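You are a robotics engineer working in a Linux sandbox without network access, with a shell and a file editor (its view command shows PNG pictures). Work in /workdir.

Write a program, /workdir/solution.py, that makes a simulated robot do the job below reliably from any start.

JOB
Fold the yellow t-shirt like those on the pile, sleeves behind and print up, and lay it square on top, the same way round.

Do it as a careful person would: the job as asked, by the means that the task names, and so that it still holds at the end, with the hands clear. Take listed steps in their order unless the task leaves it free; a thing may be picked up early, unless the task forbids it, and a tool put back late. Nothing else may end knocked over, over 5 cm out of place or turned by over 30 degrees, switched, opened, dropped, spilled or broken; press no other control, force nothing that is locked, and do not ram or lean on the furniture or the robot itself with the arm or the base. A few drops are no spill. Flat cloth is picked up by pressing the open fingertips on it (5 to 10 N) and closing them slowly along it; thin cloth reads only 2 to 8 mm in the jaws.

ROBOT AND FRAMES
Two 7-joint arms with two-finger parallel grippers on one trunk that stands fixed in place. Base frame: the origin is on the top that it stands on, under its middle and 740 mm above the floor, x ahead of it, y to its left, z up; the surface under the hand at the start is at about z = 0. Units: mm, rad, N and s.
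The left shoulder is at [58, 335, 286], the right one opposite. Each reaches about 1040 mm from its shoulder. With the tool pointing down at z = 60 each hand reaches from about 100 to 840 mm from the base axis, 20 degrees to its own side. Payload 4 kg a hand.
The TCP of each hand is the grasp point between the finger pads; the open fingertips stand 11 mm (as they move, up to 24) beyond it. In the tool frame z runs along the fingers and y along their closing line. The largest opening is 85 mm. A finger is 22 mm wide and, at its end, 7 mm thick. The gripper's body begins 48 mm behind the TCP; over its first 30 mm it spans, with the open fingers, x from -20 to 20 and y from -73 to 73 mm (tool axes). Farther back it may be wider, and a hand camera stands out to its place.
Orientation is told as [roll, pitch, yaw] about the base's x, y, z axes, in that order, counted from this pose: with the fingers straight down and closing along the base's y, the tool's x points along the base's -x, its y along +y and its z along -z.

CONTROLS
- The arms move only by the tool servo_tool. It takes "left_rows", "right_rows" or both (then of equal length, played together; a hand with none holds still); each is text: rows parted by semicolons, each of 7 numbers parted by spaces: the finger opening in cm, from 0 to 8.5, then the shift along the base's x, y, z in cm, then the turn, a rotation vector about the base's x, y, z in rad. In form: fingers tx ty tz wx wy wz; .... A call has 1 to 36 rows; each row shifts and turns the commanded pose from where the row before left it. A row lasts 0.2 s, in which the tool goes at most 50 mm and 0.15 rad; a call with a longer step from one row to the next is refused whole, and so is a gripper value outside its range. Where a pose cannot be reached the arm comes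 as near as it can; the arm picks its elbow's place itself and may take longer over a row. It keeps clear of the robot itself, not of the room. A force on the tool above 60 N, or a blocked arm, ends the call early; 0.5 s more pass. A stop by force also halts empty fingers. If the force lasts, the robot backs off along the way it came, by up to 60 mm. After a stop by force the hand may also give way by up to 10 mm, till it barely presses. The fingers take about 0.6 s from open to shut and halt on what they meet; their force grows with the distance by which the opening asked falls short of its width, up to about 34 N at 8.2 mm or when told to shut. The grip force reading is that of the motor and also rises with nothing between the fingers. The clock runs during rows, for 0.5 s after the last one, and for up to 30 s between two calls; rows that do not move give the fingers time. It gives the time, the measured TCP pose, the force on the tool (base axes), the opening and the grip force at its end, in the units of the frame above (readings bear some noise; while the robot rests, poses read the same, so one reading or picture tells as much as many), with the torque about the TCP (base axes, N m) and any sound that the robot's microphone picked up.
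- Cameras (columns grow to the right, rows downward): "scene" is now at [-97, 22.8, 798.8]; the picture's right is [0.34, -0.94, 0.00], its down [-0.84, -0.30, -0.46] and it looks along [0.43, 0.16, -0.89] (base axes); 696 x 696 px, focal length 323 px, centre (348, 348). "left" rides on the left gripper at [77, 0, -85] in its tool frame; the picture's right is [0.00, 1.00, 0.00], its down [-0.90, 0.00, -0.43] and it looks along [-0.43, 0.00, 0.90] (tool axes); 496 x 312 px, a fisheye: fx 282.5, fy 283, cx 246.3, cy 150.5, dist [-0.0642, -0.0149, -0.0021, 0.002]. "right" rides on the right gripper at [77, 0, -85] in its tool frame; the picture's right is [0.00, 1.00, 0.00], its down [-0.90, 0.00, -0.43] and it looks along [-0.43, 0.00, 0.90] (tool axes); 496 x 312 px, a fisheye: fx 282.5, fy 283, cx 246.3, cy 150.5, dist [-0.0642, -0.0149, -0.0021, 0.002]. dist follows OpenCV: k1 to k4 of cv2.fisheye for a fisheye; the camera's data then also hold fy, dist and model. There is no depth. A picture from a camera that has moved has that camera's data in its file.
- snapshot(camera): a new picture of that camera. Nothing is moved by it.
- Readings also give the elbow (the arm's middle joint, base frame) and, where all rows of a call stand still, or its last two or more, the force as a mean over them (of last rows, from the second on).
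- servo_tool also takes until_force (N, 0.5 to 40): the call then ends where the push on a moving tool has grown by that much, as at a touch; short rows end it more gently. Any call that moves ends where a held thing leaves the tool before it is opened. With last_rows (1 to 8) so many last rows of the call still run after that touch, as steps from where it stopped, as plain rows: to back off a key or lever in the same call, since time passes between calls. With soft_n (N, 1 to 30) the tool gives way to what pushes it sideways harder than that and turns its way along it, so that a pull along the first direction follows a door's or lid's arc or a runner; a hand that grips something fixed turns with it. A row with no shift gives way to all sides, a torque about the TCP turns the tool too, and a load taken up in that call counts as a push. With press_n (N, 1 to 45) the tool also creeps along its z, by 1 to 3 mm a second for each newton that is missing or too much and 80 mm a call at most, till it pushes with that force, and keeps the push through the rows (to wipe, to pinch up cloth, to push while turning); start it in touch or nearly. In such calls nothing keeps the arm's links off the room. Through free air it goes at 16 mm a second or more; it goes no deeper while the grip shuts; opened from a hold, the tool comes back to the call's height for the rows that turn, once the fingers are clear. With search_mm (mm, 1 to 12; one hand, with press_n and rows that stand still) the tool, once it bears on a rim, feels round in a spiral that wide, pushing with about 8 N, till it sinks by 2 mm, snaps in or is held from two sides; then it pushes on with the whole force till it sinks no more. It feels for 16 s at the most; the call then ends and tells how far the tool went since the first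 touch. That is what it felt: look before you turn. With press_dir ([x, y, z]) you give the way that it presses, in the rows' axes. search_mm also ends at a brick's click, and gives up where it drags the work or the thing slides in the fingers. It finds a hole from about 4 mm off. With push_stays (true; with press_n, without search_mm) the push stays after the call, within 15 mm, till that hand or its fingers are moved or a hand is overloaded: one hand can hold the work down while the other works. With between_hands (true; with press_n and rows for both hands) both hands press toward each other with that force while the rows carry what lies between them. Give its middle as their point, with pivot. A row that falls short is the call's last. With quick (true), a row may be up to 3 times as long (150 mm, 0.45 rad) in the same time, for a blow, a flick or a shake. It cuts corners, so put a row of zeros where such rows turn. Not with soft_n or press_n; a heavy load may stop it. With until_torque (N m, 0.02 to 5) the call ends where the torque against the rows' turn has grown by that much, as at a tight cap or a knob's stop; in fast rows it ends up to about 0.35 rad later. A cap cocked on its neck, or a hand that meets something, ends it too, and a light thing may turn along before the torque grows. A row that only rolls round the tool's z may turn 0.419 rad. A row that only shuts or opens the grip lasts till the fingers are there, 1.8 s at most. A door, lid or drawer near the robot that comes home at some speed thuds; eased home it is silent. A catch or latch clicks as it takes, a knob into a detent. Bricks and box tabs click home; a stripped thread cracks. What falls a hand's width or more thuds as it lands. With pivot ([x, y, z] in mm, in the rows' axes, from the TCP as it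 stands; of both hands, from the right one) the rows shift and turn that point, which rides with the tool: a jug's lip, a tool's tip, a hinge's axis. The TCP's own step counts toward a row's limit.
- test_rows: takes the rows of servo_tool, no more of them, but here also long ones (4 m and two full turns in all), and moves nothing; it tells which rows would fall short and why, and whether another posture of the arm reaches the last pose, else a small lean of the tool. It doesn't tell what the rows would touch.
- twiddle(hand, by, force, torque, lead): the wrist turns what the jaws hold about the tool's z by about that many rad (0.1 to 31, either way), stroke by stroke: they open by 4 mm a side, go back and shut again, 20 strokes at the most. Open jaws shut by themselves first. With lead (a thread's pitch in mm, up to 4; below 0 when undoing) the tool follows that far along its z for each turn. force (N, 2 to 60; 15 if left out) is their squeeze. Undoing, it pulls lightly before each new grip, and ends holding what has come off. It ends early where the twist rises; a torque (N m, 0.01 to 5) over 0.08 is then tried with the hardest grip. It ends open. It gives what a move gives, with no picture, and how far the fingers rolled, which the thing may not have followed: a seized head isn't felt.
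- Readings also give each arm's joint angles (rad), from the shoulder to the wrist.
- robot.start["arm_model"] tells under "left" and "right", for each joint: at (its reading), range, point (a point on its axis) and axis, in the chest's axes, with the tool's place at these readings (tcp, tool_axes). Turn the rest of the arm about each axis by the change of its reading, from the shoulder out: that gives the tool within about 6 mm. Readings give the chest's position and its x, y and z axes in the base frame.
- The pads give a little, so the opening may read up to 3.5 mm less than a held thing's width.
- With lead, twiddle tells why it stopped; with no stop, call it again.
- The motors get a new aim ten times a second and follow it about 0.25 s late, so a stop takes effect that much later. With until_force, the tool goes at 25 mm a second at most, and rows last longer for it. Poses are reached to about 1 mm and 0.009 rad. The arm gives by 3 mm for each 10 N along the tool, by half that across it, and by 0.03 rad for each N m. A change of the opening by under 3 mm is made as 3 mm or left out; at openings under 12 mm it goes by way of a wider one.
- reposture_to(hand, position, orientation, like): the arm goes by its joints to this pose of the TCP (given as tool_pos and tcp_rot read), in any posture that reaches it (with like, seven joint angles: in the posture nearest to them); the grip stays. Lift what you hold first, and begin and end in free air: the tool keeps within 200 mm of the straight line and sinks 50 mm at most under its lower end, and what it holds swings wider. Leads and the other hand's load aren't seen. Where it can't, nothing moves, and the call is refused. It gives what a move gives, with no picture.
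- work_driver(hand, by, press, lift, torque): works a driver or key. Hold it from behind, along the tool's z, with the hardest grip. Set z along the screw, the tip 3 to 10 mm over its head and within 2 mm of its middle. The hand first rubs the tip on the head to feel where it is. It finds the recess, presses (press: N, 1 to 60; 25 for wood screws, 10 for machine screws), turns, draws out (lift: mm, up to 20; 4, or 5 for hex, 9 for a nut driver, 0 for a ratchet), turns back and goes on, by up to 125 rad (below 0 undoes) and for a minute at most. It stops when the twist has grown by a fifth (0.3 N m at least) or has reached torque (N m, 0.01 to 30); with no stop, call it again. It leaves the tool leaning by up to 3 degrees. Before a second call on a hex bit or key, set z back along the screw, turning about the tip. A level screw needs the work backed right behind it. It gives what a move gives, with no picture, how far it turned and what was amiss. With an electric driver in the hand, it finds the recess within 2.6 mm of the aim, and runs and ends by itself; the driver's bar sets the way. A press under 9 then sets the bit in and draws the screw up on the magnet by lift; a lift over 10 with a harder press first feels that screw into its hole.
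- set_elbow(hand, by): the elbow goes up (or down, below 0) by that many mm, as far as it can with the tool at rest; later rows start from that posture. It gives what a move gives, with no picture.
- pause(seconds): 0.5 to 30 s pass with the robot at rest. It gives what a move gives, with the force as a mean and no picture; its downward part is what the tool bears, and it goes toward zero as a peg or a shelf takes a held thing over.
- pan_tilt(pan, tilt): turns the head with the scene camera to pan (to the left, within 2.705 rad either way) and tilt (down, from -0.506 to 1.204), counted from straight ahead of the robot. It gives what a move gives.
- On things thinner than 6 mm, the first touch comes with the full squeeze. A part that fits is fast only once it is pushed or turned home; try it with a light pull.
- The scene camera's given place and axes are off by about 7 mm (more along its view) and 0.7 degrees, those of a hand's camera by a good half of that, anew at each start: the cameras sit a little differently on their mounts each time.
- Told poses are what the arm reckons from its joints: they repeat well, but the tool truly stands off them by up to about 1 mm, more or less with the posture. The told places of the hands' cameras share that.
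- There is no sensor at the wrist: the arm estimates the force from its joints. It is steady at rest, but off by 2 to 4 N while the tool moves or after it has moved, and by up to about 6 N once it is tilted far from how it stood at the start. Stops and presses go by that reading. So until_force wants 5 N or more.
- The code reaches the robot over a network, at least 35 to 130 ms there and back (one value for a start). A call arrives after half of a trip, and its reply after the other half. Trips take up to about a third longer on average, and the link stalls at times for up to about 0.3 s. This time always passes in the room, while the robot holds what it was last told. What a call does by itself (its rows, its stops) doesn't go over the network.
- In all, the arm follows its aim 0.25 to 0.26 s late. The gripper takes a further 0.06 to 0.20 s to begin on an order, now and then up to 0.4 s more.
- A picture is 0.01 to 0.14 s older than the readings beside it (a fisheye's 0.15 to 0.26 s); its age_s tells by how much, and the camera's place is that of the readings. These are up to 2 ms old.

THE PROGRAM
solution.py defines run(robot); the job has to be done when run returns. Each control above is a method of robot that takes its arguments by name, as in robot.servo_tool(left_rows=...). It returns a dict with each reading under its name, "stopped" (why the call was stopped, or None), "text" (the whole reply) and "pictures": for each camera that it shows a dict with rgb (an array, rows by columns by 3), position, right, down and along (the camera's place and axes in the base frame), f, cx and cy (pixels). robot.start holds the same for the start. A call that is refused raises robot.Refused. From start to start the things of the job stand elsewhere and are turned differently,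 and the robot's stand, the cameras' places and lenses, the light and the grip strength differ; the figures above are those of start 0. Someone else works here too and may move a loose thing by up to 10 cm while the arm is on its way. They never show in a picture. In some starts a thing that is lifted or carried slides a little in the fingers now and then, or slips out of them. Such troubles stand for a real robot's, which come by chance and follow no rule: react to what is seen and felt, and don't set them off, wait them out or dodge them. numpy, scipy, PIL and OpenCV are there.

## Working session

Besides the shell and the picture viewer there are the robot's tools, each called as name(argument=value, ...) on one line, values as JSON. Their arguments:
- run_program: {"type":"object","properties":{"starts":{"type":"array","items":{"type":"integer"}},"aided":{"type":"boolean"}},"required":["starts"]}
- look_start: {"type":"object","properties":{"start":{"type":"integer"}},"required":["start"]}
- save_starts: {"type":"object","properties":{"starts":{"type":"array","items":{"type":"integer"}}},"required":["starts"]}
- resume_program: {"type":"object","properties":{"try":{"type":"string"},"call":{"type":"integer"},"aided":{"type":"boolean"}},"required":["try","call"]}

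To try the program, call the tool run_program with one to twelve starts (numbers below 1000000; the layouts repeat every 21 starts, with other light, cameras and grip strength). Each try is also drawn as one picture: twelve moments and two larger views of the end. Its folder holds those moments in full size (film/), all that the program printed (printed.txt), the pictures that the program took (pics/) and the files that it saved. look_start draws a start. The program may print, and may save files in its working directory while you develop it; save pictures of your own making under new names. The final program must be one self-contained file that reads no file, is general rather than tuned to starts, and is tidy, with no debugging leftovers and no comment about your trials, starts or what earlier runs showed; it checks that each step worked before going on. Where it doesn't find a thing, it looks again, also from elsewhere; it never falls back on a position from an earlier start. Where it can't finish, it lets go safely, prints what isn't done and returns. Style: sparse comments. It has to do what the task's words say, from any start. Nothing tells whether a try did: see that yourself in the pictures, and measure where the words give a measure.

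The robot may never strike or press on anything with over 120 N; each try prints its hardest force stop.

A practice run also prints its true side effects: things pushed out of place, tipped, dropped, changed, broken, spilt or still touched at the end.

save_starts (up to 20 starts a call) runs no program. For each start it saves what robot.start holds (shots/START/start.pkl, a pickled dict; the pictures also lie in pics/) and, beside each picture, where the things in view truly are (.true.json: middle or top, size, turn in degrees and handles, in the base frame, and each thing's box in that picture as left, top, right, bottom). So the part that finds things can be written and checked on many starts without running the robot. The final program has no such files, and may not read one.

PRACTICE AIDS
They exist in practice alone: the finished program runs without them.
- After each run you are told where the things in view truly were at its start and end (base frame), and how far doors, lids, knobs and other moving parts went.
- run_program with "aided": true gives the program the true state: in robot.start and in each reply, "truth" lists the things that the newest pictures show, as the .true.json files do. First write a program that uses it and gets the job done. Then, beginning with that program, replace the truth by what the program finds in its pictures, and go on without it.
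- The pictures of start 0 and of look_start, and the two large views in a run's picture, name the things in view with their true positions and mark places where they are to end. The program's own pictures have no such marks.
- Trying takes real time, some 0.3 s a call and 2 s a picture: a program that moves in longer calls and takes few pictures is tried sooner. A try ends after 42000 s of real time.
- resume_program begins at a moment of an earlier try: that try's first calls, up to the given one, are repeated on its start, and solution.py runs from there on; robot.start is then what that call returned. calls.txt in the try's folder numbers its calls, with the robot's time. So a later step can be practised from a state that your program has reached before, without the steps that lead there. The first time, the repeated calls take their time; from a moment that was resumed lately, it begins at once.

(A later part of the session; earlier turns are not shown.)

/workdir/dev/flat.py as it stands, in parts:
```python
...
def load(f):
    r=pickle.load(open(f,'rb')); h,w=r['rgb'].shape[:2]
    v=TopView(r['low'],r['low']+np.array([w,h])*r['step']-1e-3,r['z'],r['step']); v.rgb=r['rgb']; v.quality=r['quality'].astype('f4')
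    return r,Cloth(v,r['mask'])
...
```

```bash
cd /workdir && cat dev/spy.py dev/x7.py dev/x6.py dev/sum.py dev/simall.sh dev/harn.py; ls runs | tail -40; df -h /workdir | tail -1
```

```text
# ======== dev only
import os, re, time, pickle, traceback
LOG=open('log.txt','w',buffering=1); T0=time.time(); S={'n':0,'truth':None,'k':0,'t':0}
np.set_printoptions(precision=1,suppress=True,linewidth=200)
def log(*a): print(*a,file=LOG)
def variant(): return int(re.search(r'start(\d+)',os.getcwd()).group(1))//21
class Spy:
    def __init__(s,r): s.r=r; s.start=r.start; s.Refused=r.Refused; s.arms=None; s.note(r.start)
    def note(s,o):
        for t in o.get('truth') or []:
            if 'souvenir' in t['name']: S['truth']=t
            elif 'folded' in t['name'] and t['centre'][2]>20: S['pile']=t
    def __getattr__(s,n):
        def f(**k):
            try: o=getattr(s.r,n)(**k)
            except s.Refused as e: log('  REFUSED',n,str(e)[:200]); raise
            S['n']+=1; s.note(o)
            if n=='test_rows':
                S['text']=o['text']
                if 'fall short' in o['text']: log(f"  [{S['n']}] test:",re.sub(r'row \d+(, \d+)+','rows',o['text'])[:300].replace('\n',' / '))
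            elif n=='reposture_to': log(f"  [{S['n']}] repos {k['hand']} q3 {s.arms.joints(k['hand'])[2]:.2f} -> {o[k['hand']+'_joint angles'][2]:.2f}",o['stopped'] or '')
            elif n=='servo_tool':
                S['t']=o['time']; d=''
                if s.arms:
                    s.arms.reading=o
                    for h in HANDS:
                        if h+'_rows' in k:
                            p=s.arms.pose(h); e=norm(arm_balls(h,p)[ELBOW]-o[h+'_elbow'])
                            d+=f" {h[0]}:{p[:3].round().astype(int)} y{p[3]-azimuth(h,p):.1f} q7 {o[h+'_joint angles'][6]:.1f} l{p[4:6]} el{e:.0f} w{o[h+'_width']} F{norm(np.array(o[h+'_wrist_force'])):.0f}"
                rows=max(v.count(';')+1 for a,v in k.items() if a.endswith('_rows'))
                log(f"  [{S['n']}] t={o['time']} ({time.time()-T0:.0f}) {rows}{'q' if k.get('quick') else 'p' if k.get('press_n') else ''}"+d,('STOPPED '+str(o['stopped'])) if o['stopped'] else '')
            return o
        return f
def wrap_(owner,name,before=None,after=None):
    f=getattr(owner,name) if not isinstance(owner,dict) else owner[name]
    def g(*a,**k):
        if before: before(*a,**k)
        t=time.process_time()
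        try: r=f(*a,**k)
        except (ValueError,IndexError,cv2.error) as e:
            if not getattr(e,'told',0): log(traceback.format_exc()); e.told=1
            raise
        except (Setback,Stuck) as e:
            if not getattr(e,'told',0): log('!!',name,type(e).__name__,e); e.told=1
            raise
        S['cpu']=time.process_time()-t
        if after: after(r,*a,**k)
        return r
    if isinstance(owner,dict): owner[name]=g
    else: setattr(owner,name,g)
def keep(view,name,centre,mask=None):
    S['k']+=1; c=view.pixel(centre).astype(int); R=280
    lo=np.maximum(c-R,0); sl=np.s_[lo[1]:lo[1]+2*R,lo[0]:lo[0]+2*R]
    S['last']=f"{S['k']:02d}_{name}"
    S['rec']=dict(rgb=view.rgb[sl],quality=view.quality[sl].astype('f2'),mask=None if mask is None else mask[sl],low=view.low+lo*view.step,step=view.step,z=view.z,truth=S['truth'],pile=S.get('pile'),call=S['n'],marks=[])
    save()
def save(): pickle.dump(S['rec'],open(S['last']+'.pkl','wb'))
def saw_shirt(c,job,*a):
    keep(c.view,'shirt',c.centre,c.mask); t=S['truth']
    log(f"SHIRT {S['last']} call {S['n']} t={S['t']} centre {c.centre} area {c.mask.sum()*c.view.step**2/1000:.0f} up {c.face_up}",*( [np.array(t[k]).astype(int).tolist() for k in('own_corners','neck')]+[t['top_z']] if t else []))
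def saw_pile(v,job):
    if v is None: return log('PILE not found')
    p=job.room.pile; t=S.get('pile'); m=find_packs(v)[0]
    if job.planned_for is None: keep(v,'pile',p.origin)
    log(f"PILE {p(0,36)} {np.degrees(p.angle):.1f} match {m[0]:.2f} r {m[2]:.1f}",*([ 'off',p.local(np.array(t['centre'][:2])),round(np.degrees(wrap(np.radians(t['yaw']+90)-p.angle)),1)] if t else []))
def planned(r,arms,*a,**k):
    costs=np.minimum(S.pop('costs',[]),999).round().astype(int)
    if S.get('dry'): return S['dry'].append(('x' if r is None else f'{r.cost:.0f}')+'!'*S.pop('nos',0))
    if r is None: return log('PLAN none',costs)
    log(f"PLAN call {S['n']} cpu {S['cpu']:.1f}",*[f"{h[0]} {g.at} -> {rt[-5][:2]} maxlean {norm(r.paths[h][:,4:6]).max():.2f}" for h,(g,rt) in r.errand.items()],'costs',r.cost.round(),costs)
    if 'rec' in S: S['rec']['marks']+=[(h,g.at,g.out,rt[-5][:2]) for h,(g,rt) in r.errand.items()]; save()
def tested(ok,arms,paths):
    if ok: return
    S['nos']=S.get('nos',0)+1; S['k2']=S.get('k2',0)+1
    if S['k2']<60: pickle.dump((paths,{h:arms.joints(h) for h in HANDS},S.get('text')),open(f"no{S['k2']:02d}.pk",'wb'))
wrap_(Arms,'in_reach',after=tested)
G=globals()
wrap_(Job,'see_shirt',after=saw_shirt); wrap_(Job,'see_pile',after=saw_pile); wrap_(G,'choose_plan',after=planned)
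wrap_(G,'choose_plan',before=lambda *a,**k:S.update(costs=[]))
wrap_(Arms,'joined',after=lambda r,*a:S.setdefault('costs',[]).append(r[0]))
wrap_(Job,'take_bearings',after=lambda r,j:log('ROOM',j.room.edges,j.room.open*1,'shift',j.scene_shift,'home',*[h[:2] for h in j.arms.home.values()],f"cpu {S['cpu']:.1f}"))
wrap_(Job,'hauls',before=lambda c,o,l:log('==',{450:'t1',340:'t2'}.get(l,'hem'),'call',S['n'],'\nLAY',*[f"{x[0]:.1f}:{x[3].origin.round()}@{np.degrees(wrap(x[3].angle)):.0f}" for x in o[:3]]))
Job.hauls=staticmethod(Job.hauls)
for n_ in('fold','side_folds','half_folds','stackings','pat'): wrap_(Job,n_,before=lambda *a,n_=n_,**k:S.get('dry') or log('==',n_,'call',S['n']))
def rehearsed(r,job,c,f,lim):
    log('SPOT' if S.get('choosing') else '== can',f"{r:.0f}/{min(lim,999):.0f}",f.origin.round(),f"@{np.degrees(wrap(f.angle)):.0f} place {job.layout.place_cost(f):.0f}",*S.pop('dry')[1:],f"cpu {S['cpu']:.0f}")
wrap_(Job,'rehearse',before=lambda *a:S.update(dry=[''],nos=0),after=rehearsed)
wrap_(Job,'choose_spots',before=lambda *a:S.update(choosing=1),after=lambda *a:(S.update(choosing=0),log('CHOSEN cpu',round(S['cpu']))))
wrap_(Cloth,'fit',after=lambda r,*a:log('  fit',r[0].origin,f"{np.degrees(r[0].angle):.1f} miss {r[1].min():.0f}..{r[1].max():.0f}"))
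_init=Arms.__init__
def _i(s,r): _init(s,r); r.arms=s
Arms.__init__=_i
def last_look(job):
    p=job.room.pile
    v=job.survey(lambda v:p.world(grid(np.arange(-120,121,30),np.arange(-100,171,30))),56,380,3); keep(v,'end',p(0,36))
    S['rec']['frame']=(p.origin,p.angle); save(); log('END',S['truth'])
wrap_(Job,'survey',after=lambda v,*a,**k:S.update(view=v))
def judged(r,job,before):
    p=job.room.pile; v=S['view']; keep(v,'end',p(0,36),v.footprint(p.origin)); S['rec']['frame']=(p.origin,p.angle); S['rec']['before']=before.xy[before.footprint(p.origin)][::1]; save()
    t=S['truth']; q=S.get('pile'); d=''
    if t and q:
        f=Frame(q['centre'][:2],np.radians(q['yaw']+90)); loc=lambda k:f.local(np.array(t[k])[...,:2]).round().astype(int).tolist()
        d=f"box {loc('corners')} own {loc('own_corners')} neck {loc('neck')} top {t['top_z']}"
    log(f"== RESULT {S['last']} fault {r[1]:.2f}",p.local(r[0].origin),round(np.degrees(wrap(r[0].angle-p.angle)),1),d)
wrap_(Job,'faults',after=judged)
wrap_(Job,'take_offs',before=lambda *a:log('== O call',S['n']))
def too_long(*a):
    if time.time()-T0>LIMIT: raise Stuck('dev time limit')
LIMIT=6500
wrap_(Job,'watch_pile',before=too_long); wrap_(Job,'step')
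_run=run
def run(robot):
    try: _run(Spy(robot))
    except Exception as e: log(traceback.format_exc()); print('CRASH',repr(e)[:200])
    log('DONE t',S['t'],'real',round(time.time()-T0))

# ---- watch the stack carry
_follow=Arms.follow
def hang(arms,tag,hands):
    im=arms.robot.snapshot(camera='scene'); t=S['truth']
    if t:
        P=np.array([arms.pose(h) for h in hands]); m=P[:,:3].mean(0); f=Frame(m[:2],heading(perp(P[1,:2]-P[0,:2])) if len(P)==2 else P[0,3]+np.pi/2)
        log('HANG',tag,f'bar {norm(P[0,:3]-P[-1,:3]):.0f} z {m[2]:.0f}',*[np.r_[f.local(np.array(p[:2])),p[2]-m[2]].round().astype(int) for p in t['own_corners']+[t['neck']]])

def follow(self,paths,quick=False,slack=10.,pace=1.):
    if pace<1:
        z=next(iter(paths.values()))[:,2]; high=np.flatnonzero(z>z.max()-9); hang(self,'shut',list(sorted(paths)))
        for tag,a,b in (('hang',0,high[0]+1),('over',high[0]+1,high[-1]+1),('end',high[-1]+1,len(z))):
            r=_follow(self,{h:p[a:b] for h,p in paths.items()},quick,slack,pace) if b>a else None
            if r: return r
            hang(self,tag,list(sorted(paths)))
        return None
    return _follow(self,paths,quick,slack,pace)
Arms.follow=follow

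# ---- resumed experiments; the next line of dev/queue.txt is run
def resumed_job(robot,start,pile,angle,shift):
    robot.start=pickle.load(open(f'/workdir/shots/{start}/start.pkl','rb')); job=Job(robot); a=job.arms
    o=robot.pause(seconds=0.5); a.reading=o; a.opening={h:min(o[h+'_width'],85.) for h in HANDS}
    job.scene_shift[:2]=shift
    job.room=Room([dict(p,position=p['position']+job.scene_shift) for p in job.scenes])
    an=np.radians(angle); job.room.note_pile(Frame(np.array(pile)-36*way(an),an),42); job.layout=Layout(job.room); a.settle_in(job.room); job.planned_for=job.room.pile
    return job
_follow=Arms.follow
def hang(arms,tag,hands):
    im=arms.robot.snapshot(camera='scene'); t=S['truth']
    if t:
        P=np.array([arms.pose(h) for h in hands]); m=P[:,:3].mean(0); f=Frame(m[:2],heading(perp(P[1,:2]-P[0,:2])) if len(P)==2 else P[0,3]+np.pi/2)
        log('HANG',tag,f'bar {norm(P[0,:3]-P[-1,:3]):.0f} z {m[2]:.0f}',*[np.r_[f.local(np.array(p[:2])),p[2]-m[2]].round().astype(int) for p in t['own_corners']+[t['neck']]])
    for h in hands if tag!='over' else (): cv2.imwrite(f'h_{tag}_{h[0]}.png',arms.robot.snapshot(camera=h)['pictures'][h]['rgb'][...,::-1])
def follow(self,paths,quick=False,slack=10.,pace=1.):
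    if pace<1:
        z=next(iter(paths.values()))[:,2]; high=np.flatnonzero(z>z.max()-9); hang(self,'shut',list(sorted(paths)))
        for tag,a,b in (('hang',0,high[0]+1),('over',high[0]+1,high[-1]+1),('end',high[-1]+1,len(z))):
            r=_follow(self,{h:p[a:b] for h,p in paths.items()},quick,slack,pace) if b>a else None
            if r: return r
            hang(self,tag,list(sorted(paths)))
        return None
    return _follow(self,paths,quick,slack,pace)
Arms.follow=follow
def half(job,frame,tilt,inset=12,depth=28):
    cloth=job.see_shirt(450); frame=cloth.strip_frame(frame)
    across=[cloth.reach(frame,v=45,side=side)-side*inset for side in (-1,1)]
    hem=np.array([cloth.reach(frame,u=u-np.sign(u)*8,side=-1) for u in across])
    job.act([job.folds([(Grip(frame(u,v),-frame.v,depth,strictness=8,tilt=tilt),frame(u,HEM_GOAL+hem.mean()-v)) for u,v in zip(across,hem)],16)],5)
    return job.see_shirt(400,10),frame
def finish(job,errands):
    before=job.see_pile(); job.act([errands()],5,.55); job.faults(before)
def by_collar(job,packet,frame,tilt,inset=20):
    low,high=np.median(packet.sides(frame,(350,370,390)),1); across=low+inset,high-inset
    edge=[packet.reach(frame,u=u,side=1) for u in across]; fold=np.median(packet.ends(frame)[0]); length=np.mean(edge)-fold
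    grips=[Grip(frame(u,np.mean(edge)),frame.v,strictness=10,tilt=tilt) for u in across]
    def errands():
        pile=job.room.pile; target=Frame(pile(0,PACK_FOLD+length-22),pile.angle+np.pi); E=[]
        for hands in itertools.permutations(HANDS):
            held,sides=dict(zip(hands,grips)),dict(zip(hands,(-1,1)))
            E.append((job.layout.pair_cost(held['left'].at,held['right'].at),haul_errand(held,sides,frame((low+high)/2,260),target,length-2,(42,42),5,26,5)))
        return sorted(E,key=lambda e:e[0])
    finish(job,errands)
def by_one(job,packet,frame,tilt,depth=28,drag=5):
    mid=np.median(packet.sides(frame,(265,285,305)),1).mean(); fold=packet.reach(frame,u=mid,side=-1); length=LENGTH-fold-2
    grip=Grip(frame(mid,fold),-frame.v,depth,strictness=20,tilt=tilt)
    def errands():
        pile=job.room.pile; target=Frame(pile(0,PACK_HOLD+(LENGTH-HALF_FOLD-length)/2),pile.angle)
        return [(0,haul_errand({h:grip},{},frame(mid,390),target,length,(42,42),drag,26,8,wrap(target.angle-frame.angle-np.pi))) for h in HANDS]
    finish(job,errands)
def run(robot):
    Q=open('/workdir/dev/queue.txt').read().split('\n'); open('/workdir/dev/queue.txt','w').write('\n'.join(Q[1:])); log('EXP',Q[0]); robot=Spy(robot)
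    try: exec(Q[0],G,dict(robot=robot))
    except Exception as e: log(traceback.format_exc()); print('CRASH',repr(e)[:200])
    log('DONE t',S['t'],'real',round(time.time()-T0))
def j206(robot): return resumed_job(robot,17,(285.2,402.8),197,(7.5,7.5)),Frame((163.9,-197.9),np.radians(58.1))
import sys,re,glob
ds=[f'/tmp/m_start{n}' for n in sys.argv[2:]] if sys.argv[1]=='m' else sorted(glob.glob(f'/workdir/runs/{sys.argv[1]}_start*'),key=lambda d:int(d.split('start')[1]))
for d in ds:
    o=[]
    for l in open(d+'/log.txt'):
        if l.startswith('== RESULT'): o.append(' R:'+' '.join(l.split()[2:5])+' ')
        elif l.startswith('  [') and ' 10p ' in l and min(float(x) for x in re.findall(r' w([\d.]+)',l))<1.85: o.append('e')
        elif l.startswith('== can'): o.append('['+l.split()[2]+']')
        elif l.startswith('=='): o.append({'t1':'t','t2':'T','hem':'H','can_fold':'[','YES':']','NO':'NO]','fold':'|','side_folds':'F','half_folds':'G','stackings':'S','pat':'P'}.get(l.split()[1],l.split()[1]))
        elif l.startswith('SHIRT') and sys.argv[1]!='m': o.append('#'+l.split()[1][:2])
        elif l.startswith('LAY') and sys.argv[1]=='m': o.append('('+l.split(':')[0][4:]+'@'+l.split('@')[1].split()[0]+')')
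        elif l.startswith('PLAN call'): o.append('%.0f '%float(l.split('costs')[1].split()[0].strip('[]') or 0))
        elif l.startswith('PLAN none'): o.append('x ')
        elif l.startswith('!!'): o.append('<'+' '.join(l.split()[3:])[:34]+'>')
        elif l.startswith(('Traceback','PILE not','  REFUSED')): o.append('<'+l.strip()[:24]+'>')
        elif 'ROWWARN' in l and (not o or o[-1][0]!='W'): o.append('W['+' '.join(l.split()[1:8])+']')
        elif 'STOPPED' in l: o.append('{'+l.split()[0]+re.sub(r'stopped in row \d+ |the arm was ','',l.split('STOPPED')[1].strip())[:56]+'}')
        elif l.startswith('DONE'): o.append(' '+l.strip()[5:])
    print(d.split('start')[1],''.join(o)[:int(sys.argv[2]) if len(sys.argv)>2 and sys.argv[1]!='m' else 420])
#!/bin/bash
cd /workdir; export OMP_NUM_THREADS=1 OPENBLAS_NUM_THREADS=1
echo "$@" | tr ' ' '\n' | xargs -P2 -n1 python3 dev/sim.py
python3 dev/sum.py m "$@"
# python3 -i style harness: exec(open('dev/harn.py').read()); job=make(n)
import sys,os
os.environ['OMP_NUM_THREADS']='1'; os.environ['OPENBLAS_NUM_THREADS']='1'
def make(n):
    src=open('/workdir/dev/sim.py').read().replace("n=int(sys.argv[1])",f"n={n}").replace("M['run'](Mock(n))","")
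    g={}; exec(src,g); globals().update({k:v for k,v in g.items() if not k.startswith('__')})
    job=Job(Spy(Mock(n))); job.take_bearings(); job.arms.go_home(); job.layout=Layout(job.room); return job
019_start84
019_start87
020_start168
020_start169
020_start170
020_start171
020_start172
020_start173
020_start175
020_start177
020_start180
020_start184
020_start187
020_start188
021_start189
021_start193
021_start195
021_start197
021_start199
021_start200
021_start202
021_start203
021_start204
021_start205
021_start206
021_start208
022_start206
023_start206
024_start210
024_start213
024_start215
024_start216
024_start218
024_start220
024_start221
024_start222
024_start224
024_start225
024_start227
024_start229
/dev/vda        252G  3.9G   78G   5% /
```

```bash
cd /workdir && cat dev/sim.py; cat dev/show.py dev/stages.py; diff /tmp/src_023/d_cloth.py src/d_cloth.py
```

```text
# offline mock: python3 dev/sim.py START [faceup]
import sys,os,pickle,json,copy,runpy,numpy as np,cv2
from scipy.spatial.transform import Rotation as Rot
n=int(sys.argv[1]); os.makedirs(f'/tmp/m_start{n}',exist_ok=True); os.chdir(f'/tmp/m_start{n}'); os.system('rm -f *.pkl')
M=runpy.run_path('/workdir/solution.py'); globals().update({k:v for k,v in M.items() if not k.startswith('__') and k!='n'})
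PILES={8:(70,-565,-100),19:(242,-519,-90)}
def fill(poly):
    poly=np.array(poly,float); g=grid(np.arange(-300,300,2.),np.arange(-60,520,2.)); m=np.zeros((600,640),'u1'); cv2.fillPoly(m,[(poly+(320,70)).astype('i4')],1)
    return g[m[(g[:,1]+70).astype(int),(g[:,0]+320).astype(int)]>0]
class Mock:
    class Refused(Exception): pass
    def __init__(s,n):
        s.start=pickle.load(open(f'/workdir/shots/{n%21}/start.pkl','rb')); T=json.load(open(f'/workdir/shots/{n%21}/pics/000_scene.true.json'))['things']
        s.s={k:copy.deepcopy(v) for k,v in s.start.items() if k not in('pictures','arm_model')}; s.s['text']=''
        s.a=Arms(s); s.room=Room([s.a.picture('scene',s.start)]); s.a.reading=s.s
        P=[t for t in T if 'folded' in t['name']]; x,y,yaw=PILES[n%21] if n%21 in PILES else (*max(P,key=lambda t:t['centre'][2])['centre'][:2],max(P,key=lambda t:t['centre'][2])['yaw'])
        f=Frame((x,y),np.radians(yaw+90)); s.pile=Frame(f(0,-36),f.angle)
        t=[t for t in T if 'souvenir' in t['name']][0]; c=np.array(t['centre'][:2]); s.pts=fill(np.array(t['corners'])[:,:2]-c+(0,200))+c-(0,200); s.state='heap'; s.up=n>=21; s.printat=None; s.held={}; s.ymax=0
    def paint(s):
        v=TopView((-600,-1100),(1100,1100),0,2); im=np.full(v.rgb.shape,(130,128,128),'u1')
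        for k in range(4):
            if k%2 and not s.room.open[k]: im[s.room.beyond_edge(v.xy)[...,k]>0]=(90,102,90)
        b=s.room.beyond_edge(v.xy).max(-1); im[b<22]=(160,100,55); im[b<0]=(70,95,72)
        def eye(im,c):
            for r,col in((46,(70,60,170)),(34,(230,230,230)),(20,(90,160,210)),(8,(40,40,40))): cv2.circle(im,tuple(v.pixel(c).round().astype(int)),r//2,col,-1)
        m=np.zeros(im.shape[:2],'u1'); p=v.pixel(s.pts).round().astype(int); m[p[:,1],p[:,0]]=1; m=cv2.morphologyEx(m,cv2.MORPH_CLOSE,np.ones((3,3)))>0
        top=np.zeros_like(im); top[v.polygon(s.pile.world([(-92,-74),(92,-74),(92,128),(50,146),(0,130),(-50,146),(-92,128)]))]=(215,160,60); eye(top,s.pile.origin)
        L=top if s.state=='done' else im; L[m]=(215,160,60)
        if s.printat is not None: eye(L,s.printat)
        return v,im,top
    def snapshot(s,camera):
        if camera=='scene': c=dict(s.start['pictures']['scene'])
        else:
            p=s.a.pose(camera); ax=np.array(tool_axes(p)); m=s.a.mount[camera]; c=dict(m,position=p[:3]+m['position']@ax,**{k:m[k]@ax for k in('right','down','along')})
        H,W=c['rgb'].shape[:2]; X,Y=np.meshgrid((np.arange(W)-c['cx'])/c['f'],(np.arange(H)-c['cy'])/c.get('fy',c['f'])); r=np.hypot(X,Y)+1e-9
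        if camera=='scene': a=np.arctan(r)
        else: t=np.linspace(0,1.4,200); a=np.interp(r,t*(1+sum(k*t**(2*i+2) for i,k in enumerate(c['dist']))),t)
        d=(np.sin(a)*X/r)[...,None]*c['right']+(np.sin(a)*Y/r)[...,None]*c['down']+np.cos(a)[...,None]*c['along']
        v,im,top=s.paint(); out=None
        for z,L in((3,im),(42,top)):
            px=v.pixel(np.array(c['position'][:2])+d[...,:2]*((z-c['position'][2])/np.minimum(d[...,2],-1e-3))[...,None]).astype('f4'); o=cv2.remap(L,px[...,0],px[...,1],cv2.INTER_NEAREST)
            out=o if out is None else np.where(o.any(-1,keepdims=True),o,out)
        c['rgb']=cv2.GaussianBlur(out,(0,0),.7); return dict(s.s,pictures={camera:c})
    def test_rows(s,**k):
        for h in HANDS:
            if h+'_rows' in k:
                R=np.array([[float(x) for x in r.split()] for r in k[h+'_rows'].split(';')]); assert len(R)<=36
                if norm(R[:,1:4]).sum()>400 or norm(R[:,4:]).sum()>12.5: log('  test too long'); raise s.Refused()
        return dict(text='every row is in reach')
    def ik(s,h,q):
        C=s.a.chains[h]; pos=np.array(s.s[h+'_tool_pos']); goal=(Rot.from_euler('xyz',s.s[h+'_tcp_rot']).as_matrix()@np.diag([-1,1,-1.])).T
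        for k in range(8):
            P,X,T=C.place(q); m=np.r_[(pos-P[-1])/1000,np.cross(T,goal).sum(0)/2]*(1/(5-k) if k<5 else 1); J=np.c_[np.cross(X,P[-1]-P[:-1])/1000,X]
            q=q+J@np.linalg.solve(J.T@J+1e-4*np.eye(6),m)
        s.s[h+'_joint angles']=list(q); s.s[h+'_elbow']=C.place(q)[0][3]; return q
    def reposture_to(s,hand,position,orientation,like):
        s.ik(hand,np.array(like)); s.s['time']+=1.6; return copy.deepcopy(s.s)
    def let(s):
        a={h:p for h,p in s.held.items()}; b={h:s.a.pose(h)[:2] for h in a}; A=np.array(list(a.values())); B=np.array(list(b.values())); t=unit(s.travel); s.held={}
        f=Frame(B.mean(0),heading(-t))
        if len(A)==2: f=Frame(B.mean(0),heading(perp(B[0]-B[1])*np.sign(dot(perp(B[0]-B[1]),-t))))
        if s.zmax<200:
            d=unit((A-B).mean(0)); mid=(A+B).mean((0))/2; k=(s.pts-mid)@d; s.pts=s.pts-2*np.maximum(k,0)[:,None]*d; s.state='folded'
        elif len(A)==1 and s.state=='folded': g=Frame(A[0],heading(s.pts.mean(0)-A[0])); s.pts=f.world(g.local(s.pts)*(-1,1)); s.state='done'; s.printat=f(0,48)
        elif len(A)==1: s.pts=f.world(fill([(20,-26),(35,80),(100,280),(40,380),(25,430),(-25,430),(-90,300),(-25,-26)])); s.state='strip'; s.printat=None
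        else:
            c=s.pts.mean(0); v=perp(A[0]-A[1]); g=Frame(A.mean(0),heading(v*np.sign(dot(v,c-A.mean(0))))); flip=np.sign(g.local(A[0])[0])!=np.sign(f.local(B[0])[0])
            if s.state=='strip': s.pts=f.world(fill([(230,-20),(230,40),(158,60),(155,320),(-155,320),(-158,60),(-230,40),(-230,-20)])); s.state='sleeves'; s.printat=f(0,60) if s.up else None
            elif s.state in('sleeves','flat'): s.up^=bool(flip); s.pts=f.world(fill(OUTLINE)-(0,28)); s.state='flat'; s.printat=f(0,267) if s.up else None
            else: s.pts=f.world(g.local(s.pts)*(-1 if flip else 1,1)); s.state='done' if flip else 'folded'; s.printat=f(0,60) if flip else None
    def servo_tool(s,**k):
        rows={h:[[float(x) for x in r.split()] for r in k[h+'_rows'].split(';')] for h in HANDS if h+'_rows' in k}; N={len(r) for r in rows.values()}; assert len(N)==1 and max(N)<=36
        for i in range(max(N)):
            if s.held and any(rows[h][i][0]>0 for h in s.held if h in rows): s.let()
            for h in rows:
                r=rows[h][i]; q=3 if k.get('quick') else 1
                assert 0<=r[0]<=8.5 and norm(r[1:4])<=5*q and norm(r[4:])<=.15*q,r
                p0=s.a.pose(h); s.s[h+'_tool_pos']=list(np.array(s.s[h+'_tool_pos'])+np.array(r[1:4])*10)
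                s.s[h+'_tcp_rot']=list((Rot.from_rotvec(r[4:])*Rot.from_euler('xyz',s.s[h+'_tcp_rot'])).as_euler('xyz'))
                p=s.a.pose(h); q=s.ik(h,s.a.joints(h)); bl=s.a.balls(h)
                w=s.room.intrusion(bl); j=joint_cost(h,p,bl)+99*((q<s.a.chains[h].limits[:,0])|(q>s.a.chains[h].limits[:,1])).any(); cl=clash_cost(bl,s.a.balls(OTHER[h]),BALL_RADII)
                if w>15 or j>9 or cl>9: log(f'  ROWWARN {h} wall {w:.0f} joint {j:.0f} clash {cl:.0f}',p)
                if r[0]==0 and h not in s.held and norm(s.pts-p[:2]).min()<10 and p[2]<70: s.held[h]=p[:2]; s.zmax=0
                if h in s.held: s.zmax=max(s.zmax,p[2]); s.travel=p[:2]-p0[:2]
                s.s[h+'_width']=4. if h in s.held else r[0]*10
        s.s['time']=round(s.s['time']+.2*max(N)+.5,2); return copy.deepcopy(s.s)
M['run'](Mock(n))
# show.py scale cols files... -> v/a.png (x up, y left); truth: red=hem corners, cyan=sleeve tips, white=neck; grips green(left)/magenta(right)
import sys,pickle,cv2,numpy as np
sc=float(sys.argv[1]);cols=int(sys.argv[2]);ims=[]
for f in sys.argv[3:]:
    r=pickle.load(open(f,'rb'));im=np.zeros((560,560,3),'u1');a=r['rgb'][:,:,::-1];im[:a.shape[0],:a.shape[1]]=a
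    px=lambda p:tuple(int(v) for v in np.round((np.array(p[:2])-r['low'])/r['step']))
    t=r['truth']
    if t and 'end' not in f:
        for k,p in enumerate(t['own_corners']+[t['neck']]): cv2.circle(im,px(p),5,[(0,0,255),(0,0,255),(255,255,0),(255,255,0),(255,255,255)][k],2)
    for h,at,out,end in r['marks']: cv2.line(im,px(at),px(at+out*38),(0,255,0) if h=='left' else (255,0,255),3)
    if 'frame' in r:
        o,an=r['frame'];v=np.array([np.cos(an),np.sin(an)]);u=np.array([-v[1],v[0]])
        cv2.polylines(im,[np.array([px(o+u*a+v*b) for a,b in((-92,-74),(92,-74),(92,146),(-92,146))])],True,(255,255,255),1)
    im=np.ascontiguousarray(im.transpose(1,0,2)[::-1,::-1])
    if sc<0: im=np.ascontiguousarray(im[130:430,130:430])
    im=cv2.resize(im,None,fx=abs(sc),fy=abs(sc),interpolation=cv2.INTER_AREA if abs(sc)<1 else cv2.INTER_CUBIC)
    cv2.putText(im,f.split('start')[1][:-4].replace('_shirt',''),(3,14),0,.5,(255,255,255),1);ims.append(im)
while len(ims)%cols: ims.append(ims[0]*0)
cv2.imwrite('/workdir/v/a.png',np.vstack([np.hstack(ims[i:i+cols]) for i in range(0,len(ims),cols)]))
# stages.py RUN start:first ... -> v/a.png: flat, F1, strip, packet (rows) turned collar up
import sys,pickle,cv2,numpy as np,glob
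run=sys.argv[1]; rows=[]; sc=float(sys.argv[2])
for a in sys.argv[3:]:
    s,k=a.split(':'); k=int(k); ims=[]
    for j in range(4):
        f=glob.glob(f'/workdir/runs/{run}_start{s}/{k+j:02d}_shirt.pkl')
        w=(500,380,260,260)[j]
        if not f: ims.append(np.zeros((int(480*sc),int(w*sc),3),'u1')); continue
        r=pickle.load(open(f[0],'rb')); t=r['truth']
        if j==0:
            h=np.array(t['own_corners'])[:2,:2].mean(0); n=np.array(t['neck'][:2]); v=(n-h)/np.linalg.norm(n-h); u=np.array([-v[1],v[0]])
        u0=(-250,-130,-130,-130)[j]
        U,V=np.meshgrid(u0+np.arange(int(w*sc))/sc,460-np.arange(int(480*sc))/sc)
        P=((h+U[...,None]*u+V[...,None]*v-r['low'])/r['step']).astype('f4'); im=cv2.remap(r['rgb'][...,::-1].copy(),P[...,0],P[...,1],cv2.INTER_CUBIC)
        px=lambda p:(int((np.dot(np.array(p[:2])-h,u)-u0)*sc),int((460-np.dot(np.array(p[:2])-h,v))*sc))
        for i,p in enumerate(t['own_corners']+[t['neck']]): cv2.circle(im,px(p),3,[(0,0,255),(0,0,255),(255,255,0),(255,255,0),(255,255,255)][i],1)
        for hd,at,out,end in r['marks']: cv2.line(im,px(at),px(at+out*38),(0,255,0) if hd=='left' else (255,0,255),2)
        cv2.putText(im,f'{s}/{k+j}',(3,14),0,.45,(255,255,255),1); ims.append(im)
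    rows.append(np.hstack(ims))
if len(rows)%2: rows.append(rows[0]*0)
cv2.imwrite('/workdir/v/a.png',np.vstack([np.hstack(rows[i:i+2]) for i in range(0,len(rows),2)]) if sc<.7 else np.vstack(rows))
113,114c113,114
< HEM_LINE, SLEEVE_LINE, HALF_FOLD, HEM_GOAL, CORNER_U = 69.0, 85.0, 227.0, 408.0, 62.0
< HEM_HOLD, HEM_HANG, PACK_HOLD = 16.0, 412.0, -52.0
---
> HEM_LINE, SLEEVE_LINE, HALF_FOLD, HEM_GOAL, CORNER_U = 74.0, 90.0, 221.0, 402.0, 64.0
> HEM_HOLD, HEM_HANG, PACK_HOLD = 16.0, 412.0, -48.0
171,178d170
<     def pile_cost(self, short):
<         """Of laying the packet so far short of its place on the pile, for either way of the hands."""
<         return self.either_way(*[[self.room.pile(s * CORNER_U, v + short) for v in (PACK_HOLD, 140)] for s in (1, -1)])
< 
<     def shortfalls(self):
<         """How far short the packet may be laid, to be drawn on by one hand; the best first."""
<         return sorted((0, 70, 120, 170), key=lambda short: self.pile_cost(short).min() + (short > 0) * 35 + short / 20)
< 
181c173
<         return (self.cloth_cost(f, OUTLINE) + 2 * wrap(f.angle - self.room.pile.angle - np.pi) ** 2
---
>         return (self.cloth_cost(f, OUTLINE) + 0.6 * wrap(f.angle - self.room.pile.angle - np.pi) ** 2
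184c176
<     def folding_cost(self, f, short):
---
>     def folding_cost(self, f):
189,190c181,182
<         here, there = self.either_way(*[[f(s * CORNER_U, HALF_FOLD + 20)] for s in (-1, 1)]), self.pile_cost(short)
<         return cost + np.minimum(*(2 * a + b for a, b in zip(here, there - there.min())))
---
>         places = f(0, HALF_FOLD + 20), self.room.pile(0, PACK_HOLD), self.room.pile(0, PACK_TOP)
>         return cost + np.minimum(*(sum(self.hand_cost(hand, xy) for xy in places) for hand in HANDS))
```

```bash
cd /workdir && for r in 020 021 024; do grep -H "== RESULT" runs/${r}_*/log.txt | sed 's/runs\///; s/\/log.txt:== RESULT//; s/_start/ /' | sed 's/, /,/g' | cut -c1-230; done; python3 dev/sum.py 021 400; python3 dev/sum.py 024 400
```

```text
020 169 12_end fault 0.50 [ 5.6 13.6] -4.0 box [[88,105],[75,-108],[-85,-100],[-79,105]] own [[46,86],[-50,73],[-26,31],[11,20]] neck [-1,115] top 80.0
020 170 11_end fault 0.52 [10.6  1.9] -4.5 box [[-84,106],[94,112],[84,-97],[-65,-99]] own [[44,118],[-76,114],[67,21],[24,27]] neck [2,102] top 76.0
020 171 11_end fault 0.30 [-1.2  4.8] -0.5 box [[-90,93],[77,97],[77,-109],[-79,-107]] own [[39,55],[-60,74],[10,14],[-5,36]] neck [9,90] top 85.0
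020 173 11_end fault 1.27 [ 7.  11.3] -5.5 box [[-124,74],[82,109],[90,-105],[-67,-103]] own [[28,69],[-107,62],[4,79],[-58,24]] neck [3,108] top 80.0
020 175 11_end fault 2.39 [8.4 7.8] 11.0 box [[111,110],[72,-94],[-74,-105],[-89,85]] own [[116,104],[-89,85],[-15,49],[-9,91]] neck [5,99] top 96.0
020 177 11_end fault 2.20 [-17.3   3. ] -6.0 box [[105,80],[83,-105],[-79,-100],[-118,82]] own [[63,94],[-91,95],[5,57],[-15,26]] neck [-32,99] top 79.0
020 177 20_end fault 0.44 [1.3 2.6] -0.5 box [[79,98],[88,-108],[-61,-112],[-77,91]] own [[35,64],[-16,81],[35,4],[33,19]] neck [-11,94] top 81.0
020 180 12_end fault 0.61 [-8.8  8.8] -1.5 box [[80,102],[79,-107],[-83,-105],[-97,99]] own [[34,71],[-68,90],[-47,44],[55,24]] neck [-8,99] top 79.0
020 184 11_end fault 1.33 [-27.6 -17.9] -5.5 box [[-101,96],[83,73],[66,-115],[-105,-112]] own [[29,78],[-60,103],[28,13],[-58,2]] neck [-39,83] top 75.0
020 184 21_end fault 1.42 [-15.6  -0.6] -6.0 box [[-75,109],[76,93],[67,-120],[-95,-112]] own [[47,61],[-68,59],[40,34],[-11,57]] neck [-21,96] top 82.0
020 188 11_end fault 2.12 [-8.3  4.5] -5.5 box [[-101,90],[109,86],[74,-108],[-73,-112]] own [[113,76],[-46,75],[23,50],[79,46]] neck [-1,100] top 78.0
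021 189 19_end fault 0.30 [ 7.9 11.6] 2.5 box [[-86,90],[100,88],[71,-110],[-75,-102]] own [[63,74],[-53,78],[-40,33],[-49,46]] neck [1,99] top 84.0
021 189 20_end fault 0.33 [ 9.3 12.1] 1.0 box [[-85,94],[100,90],[72,-112],[-75,-102]] own [[66,75],[-52,82],[-40,35],[-49,48]] neck [4,103] top 76.0
021 193 11_end fault 9.72 [21.5 13.8] -83.5 box [[-64,110],[95,104],[77,-101],[-65,-94]] own [[32,77],[-65,87],[67,19],[13,25]] neck [26,107] top 78.0
021 197 10_end fault 5.20 [ -12.  -108.9] 0.5 box [[68,224],[78,28],[-62,8],[-106,198]] own [[36,229],[-85,202],[-13,138],[11,142]] neck [-22,210] top 72.0
021 199 10_end fault 0.66 [-18.3   3.9] 5.0 box [[41,104],[62,-108],[-70,-116],[-100,98]] own [[-4,48],[-64,49],[38,-15],[-15,40]] neck [-48,95] top 83.0
021 199 11_end fault 0.65 [-17.  -0.] 4.5 box [[47,103],[63,-115],[-73,-127],[-100,99]] own [[-4,48],[-67,49],[38,-15],[-16,41]] neck [-44,96] top 76.0
021 202 11_end fault 1.13 [2.2 7.8] 2.0 box [[95,88],[68,-123],[-80,-89],[-69,98]] own [[56,58],[-24,79],[15,-1],[43,41]] neck [16,96] top 83.0
021 203 09_end fault 1.10 [0.8 1.7] 5.5 box [[101,77],[77,-109],[-82,-108],[-91,92]] own [[29,81],[-48,79],[-13,52],[-13,33]] neck [5,99] top 82.0
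021 205 12_end fault 0.96 [18.   4.3] -5.0 box [[79,103],[88,-91],[-67,-105],[-98,77]] own [[13,76],[-46,78],[50,22],[7,11]] neck [2,91] top 80.0
021 205 13_end fault 0.86 [16.9  5. ] -5.0 box [[80,101],[87,-91],[-68,-111],[-96,82]] own [[14,82],[-46,81],[49,23],[8,11]] neck [2,96] top 76.0
021 206 09_end fault 0.76 [17.2 -3.2] -6.5 box [[-75,85],[112,79],[74,-121],[-75,-103]] own [[64,81],[-45,59],[-13,42],[16,19]] neck [32,88] top 88.0
021 206 10_end fault 0.99 [16.3 -3.4] -8.5 box [[-73,86],[115,79],[75,-120],[-76,-103]] own [[67,86],[-44,62],[-9,41],[17,15]] neck [36,96] top 82.0
021 208 10_end fault 0.99 [-11.4  13. ] -8.5 box [[52,120],[68,-89],[-67,-104],[-107,100]] own [[22,75],[-81,61],[-27,46],[12,57]] neck [-33,111] top 84.0
021 208 11_end fault 1.05 [-11.8  18.9] -9.0 box [[56,125],[68,-92],[-65,-104],[-107,104]] own [[22,83],[-83,67],[-27,48],[13,61]] neck [-32,116] top 78.0
024 210 09_end fault 0.24 [-0.  12.8] -0.5 box [[-87,108],[56,122],[78,-91],[-73,-94]] own [[19,59],[-20,74],[46,39],[-55,32]] neck [2,115] top 87.0
024 210 10_end fault 0.29 [-0.5 12.8] 1.0 box [[-89,108],[55,126],[81,-94],[-75,-96]] own [[21,61],[-23,80],[46,40],[-55,33]] neck [-1,119] top 79.0
024 213 09_end fault 1.11 [-20.4   6.8] -9.5 box [[-111,78],[30,105],[84,-82],[-71,-121]] own [[-18,54],[-45,58],[-29,1],[10,9]] neck [-45,91] top 86.0
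024 213 10_end fault 1.34 [-17.1   9.5] -11.5 box [[-113,79],[30,114],[87,-84],[-71,-121]] own [[-25,63],[-47,62],[-28,3],[12,14]] neck [-47,99] top 83.0
024 213 27_end fault 1.78 [-3.3 22. ] 0.5 box [[-75,114],[94,109],[93,-80],[-76,-98]] own [[94,109],[-54,52],[-5,56],[-24,45]] neck [3,118] top 87.0
024 215 09_end fault 19.14 [22.9 42.3] -164.5 box [[-93,145],[98,111],[79,-106],[-55,-66]] own [[75,47],[-52,45],[-100,125],[-3,39]] neck [15,101] top 89.0
024 216 11_end fault inf [0. 0.] 0.0 box [[-75,105],[68,117],[78,-83],[-70,-96]] own [[35,80],[-32,33],[49,55],[-26,56]] neck [32,109] top 95.0
024 218 10_end fault 0.66 [-11.   24.5] 2.0 box [[56,109],[68,-107],[-89,-103],[-84,101]] own [[25,65],[-46,61],[-26,18],[47,17]] neck [-10,98] top 86.0
024 218 11_end fault 0.65 [-13.2  24.2] 5.0 box [[62,109],[69,-114],[-90,-105],[-88,107]] own [[25,66],[-47,61],[-26,17],[47,17]] neck [-10,103] top 78.0
024 220 11_end fault 1.28 [ 8.  16.3] -11.0 box [[78,106],[92,-96],[-70,-111],[-87,97]] own [[27,80],[-17,62],[51,23],[10,31]] neck [-1,109] top 81.0
024 220 12_end fault 0.99 [ 7.5 16.6] -8.5 box [[79,110],[93,-95],[-70,-113],[-87,98]] own [[28,83],[-17,61],[47,25],[12,33]] neck [0,112] top 77.0
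024 221 10_end fault 0.41 [-4.3  5.4] 3.5 box [[47,107],[93,-100],[-78,-107],[-76,90]] own [[20,75],[-22,56],[-4,33],[16,50]] neck [4,93] top 87.0
024 221 11_end fault 0.18 [0.4 6.3] 1.0 box [[-79,89],[53,107],[93,-101],[-78,-109]] own [[22,77],[-23,58],[-8,33],[16,50]] neck [3,92] top 84.0
024 222 11_end fault 0.93 [-14.    5.8] 8.0 box [[-72,115],[69,100],[75,-109],[-73,-95]] own [[17,75],[-9,69],[40,15],[-17,50]] neck [-30,99] top 88.0
024 222 12_end fault 0.87 [-12.5   9.5] 7.5 box [[-72,117],[73,101],[75,-110],[-74,-96]] own [[20,75],[-8,74],[42,16],[-13,50]] neck [-28,99] top 82.0
024 225 12_end fault 1.05 [-17.   13.6] 9.0 box [[51,99],[82,-92],[-84,-99],[-80,116]] own [[45,67],[-2,70],[-17,-2],[-45,7]] neck [-52,94] top 92.0
024 225 13_end fault 0.87 [-17.5  13.4] 7.5 box [[55,105],[85,-94],[-87,-98],[-80,116]] own [[49,69],[-4,76],[-15,-2],[-46,10]] neck [-40,96] top 77.0
024 227 09_end fault inf [0. 0.] 0.0 box [[-54,121],[91,103],[41,-102],[-60,-81]] own [[54,73],[-65,74],[-6,109],[32,107]] neck [-8,116] top 105.0
024 229 12_end fault 0.42 [-11.3  17.7] 3.5 box [[70,111],[81,-88],[-86,-92],[-75,108]] own [[31,82],[-15,78],[22,9],[-45,37]] neck [-29,106] top 85.0
024 229 13_end fault 0.58 [-10.7  19.5] 5.0 box [[79,108],[85,-89],[-85,-95],[-79,112]] own [[32,86],[-15,80],[23,8],[-44,38]] neck [-28,108] top 74.0
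189 #02t0 #03T12 #04H11 #05[11/30]|F3 #06F1 #07G1 eee#08<the lower half did not fold straig>#09t0 e#10t2 #11T2 #12T1 e#13H1 e#14H2 #15[14/30]|F1 #16F4 #17G2 #18S3  R:19_end fault 0.30  R:20_end fault 0.33  t 866.6 real 7342
193 #02t0 #03T2 #04T4 #05H1 #06H4 #07[28/34]|F1 #08F5 e#09G5 #10S11 ee R:11_end fault 9.72 Ot1 #12<Traceback (most recent c> t 560.7 real 5607
195 #02t0 #03T1 #04T2 #05T3 e#06T4 #07T5 #08T2 #09T2 #10T6 #11T2 ee#12T2 #13T2 #14T3  t 668.7 real 6717
197 #03t2 #04T1 #05H3 e#06[13/32]|F1 #07F1 #08G3 #09S7 drawings0  R:10_end fault 5.20 Ot14 <there is no room to fold it within> t 686.0 real 6758
199 #02t0 #03T1 #04H3 e#05H2 #06[22/40]|F1 #07F5 e#08G3 #09S12  R:10_end fault 0.66  R:11_end fault 0.65  t 597.2 real 5560
200 #02t0 #03T1 #04H6 e#05[35/43]|F1 #06F2 #07G8 #08S8 {[147](right hand): blocked (hand on the other arm); the comma}#09t0 #10T1 #11T15 e#12H6 #13H3 #14[inf/43]H10  t 694.7 real 6584
202 #02t1 #03T1 e#04T8 #05H4 #06H11 #07[18/36]|F3 #08F0 #09G4 ee#10S3  R:11_end fault 1.13 Ot1 #12T0 e#13H3 #14[18/36]|F3 #15F0 #16G6 ee<the cloth slipped out> t 626.8 real 6559
203 #02t0 e#03T8 #04H6 e#05[12/31]|F1 #06F1 e#07G5 #08S3  R:09_end fault 1.10 Ot1 #10T7 #11H1 #12H10 #13H2 e#14T3 #15T7  t 684.6 real 6730
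204 #02t3 #03T1 #04H6 #05[11/36]|F2 #06F1 #07G4 eee<the pinch came up empty>#08T2 e#09T9 #10T3 #11T2 e#12T1 #13T2 #14H2 #15[12/36]|F3 #16<a side did not fold straight>#17T6  t 722.5 real 6569
205 #02t0 #03T1 e#04T3 e#05H3 #06H45 #07H9 #08[26/50]|F2 #09F0 #10G9 #11S13  R:12_end fault 0.96  R:13_end fault 0.86  t 784.2 real 6061
206 #02t0 e#03T10 ee#04H1 #05[9/34]|F1 e#06F3 #07G2 e#08S2  R:09_end fault 0.76 {[177](left hand): blocked; the commanded pose is now the meas}{[199](left hand): the held thing left the tool; the commanded}{[216](left hand): blocked (hand on something outside); the co} R:10_end fault 0.99  t 474.3 real 5099
208 #03t0 #04T6 #05H10 #06[12/29]|F1 #07F0 #08G5 #09S6  R:10_end fault 0.99  R:11_end fault 1.05  t 545.0 real 5065
210 #02t0 #03T2 #04H5 e#05[10/27]|F5 #06F1 #07G3 e#08S1  R:09_end fault 0.24 P R:10_end fault 0.29  t 359.6 real 3063
213 #02t1 #03T2 #04H1 #05[24/42]|F2 #06F2 #07G11 #08S4  R:09_end fault 1.11 P R:10_end fault 1.34 Ot4 #11T1 #12H3 #13H2 #14H2 #15T4 #16H8 #17H8 ee#18H11 #19T8 #20T1 #21H1 #22H5 #23[25/42]|F5 #24F3 #25G8 #26S2  R:27_end fault 1.78 Ot1 <dev time limit> t 981.6 real 6675
215 #02t0 #03T1 #04H3 #05[22/38]|F2 #06F1 #07G13 e#08S1  R:09_end fault 19.14 Ot1 e#10t0 #11T2 #12H15 #13H3 e#14H10 #15T5 e#16T3 ee#17H3 #18Hx H6 #19Hx H5 #20T9 e#21Tx T1 <dev time limit> t 965.0 real 6774
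216 #02t0 #03T1 #04T2 #05H5 #06H9 #07[25/43]|F1 #08F2 #09G12 eee#10S1  R:11_end fault inf Ot1 #12<the shirt is not where it should b>#13<the shirt is not where it should b>#14<the shirt is not where it should b>#15<the shirt is not where it should b>#16<the shirt is not where it should b>#17<the shirt is not where it should b>#18<the shirt is not where it should b>#19<the shirt is not where it should 
218 #03t1 #04T10 #05H10 #06[6/26]|F0 #07F0 #08G23 e#09S0  R:10_end fault 0.66 P R:11_end fault 0.65  t 359.7 real 2978
220 #02t0 #03T2 #04T5 #05H2 e#06H11 #07[9/25]|F1 #08F1 #09G4 ee#10S1  R:11_end fault 1.28 P R:12_end fault 0.99  t 459.2 real 3758
221 #02t0 #03T1 #04H2 #05H4 #06[18/35]|F1 #07F1 #08G9 e#09S7  R:10_end fault 0.41 P R:11_end fault 0.18  t 366.0 real 3317
222 #02t4 #03T0 #04T10 #05H3 #06H2 #07[17/27]|F0 #08F9 #09G6 #10S0  R:11_end fault 0.93 P R:12_end fault 0.87  t 453.9 real 3670
224 #02t0 #03T2 #04H1 #05[10/27]|F1 #06F4 e#07G4 eee<the cloth slipped out>#08t0 e#09t0 #10T5 e<the cloth slipped out><the shirt is not in sight>Ot1 eee<the pinch came up empty><the shirt is not in sight>Ot5 eee<the pinch came up empty><the shirt is not in sight>Ot1 eee<the pinch came up empty><the shirt is not in sight>Ot1 eee<the pinch came up empty><the shirt is not in sight>Ot2 eee<the pinch came 
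225 #03t2 #04T2 #05T6 #06H3 #07H11 e#08[10/25]|F2 #09F1 e#10G2 e#11S1  R:12_end fault 1.05 P R:13_end fault 0.87  t 469.3 real 3707
227 #02t0 #03T7 #04H9 #05[13/31]|F1 #06F4 #07G2 #08S3  R:09_end fault inf Ot1 #10T1 #11T0 e#12T4 #13T3 e#14H6 e#15[23/31]|F6 #16F1 #17G7 eee<the pinch came up empty>#18T5 #19T1 #20T1 #21T0 #22T1 #23T0 #24T1 e#25T0 #26T0 <dev time limit> t 959.8 real 6664
229 #03t0 #04T8 #05T1 #06T2 e#07H2 #08[8/23]|F0 e#09F0 #10G5 #11S1  R:12_end fault 0.42 P R:13_end fault 0.58  t 452.3 real 3670
```

```bash
cd /workdir && python3 dev/show.py -0.95 7 $(ls runs/020_*/*_end.pkl runs/021_*/*_end.pkl) ; cat shots/0/pics/000_scene.true.json | python3 -c "
import json,sys
for t in json.load(sys.stdin)['things']:
    if 'shirt' in t['name']: print(t)"
```

```text
{'name': 'yellow souvenir t-shirt', 'centre': [248.0, 100.0, 26.0], 'corners': [[173.0, 212.0, 7.0], [189.0, 2.0, 8.0], [348.0, 40.0, 5.0], [327.0, 162.0, 31.0]], 'top_z': 73.0, 'own_corners': [[232.0, 111.0, 1.0], [252.0, 47.0, 1.0], [264.0, 7.0, 5.0], [201.0, 187.0, 1.0]], 'lies_open': 0.24, 'neck': [221.0, -12.0, 1.0], 'box': [314, 326, 416, 395]}
{'name': 'folded yellow t-shirt', 'centre': [257.0, 441.0, 31.0], 'size': [189.0, 229.0, 21.0], 'yaw': 99.0, 'tilt': 0, 'foot_top_z': [21.0, 42.0], 'box': [216, 283, 289, 356]}
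{'name': 'folded yellow t-shirt', 'centre': [255.0, 444.0, 10.0], 'size': [189.0, 229.0, 21.0], 'yaw': 96.0, 'tilt': 0, 'foot_top_z': [-2.0, 22.0], 'box': [254, 296, 289, 357]}
```

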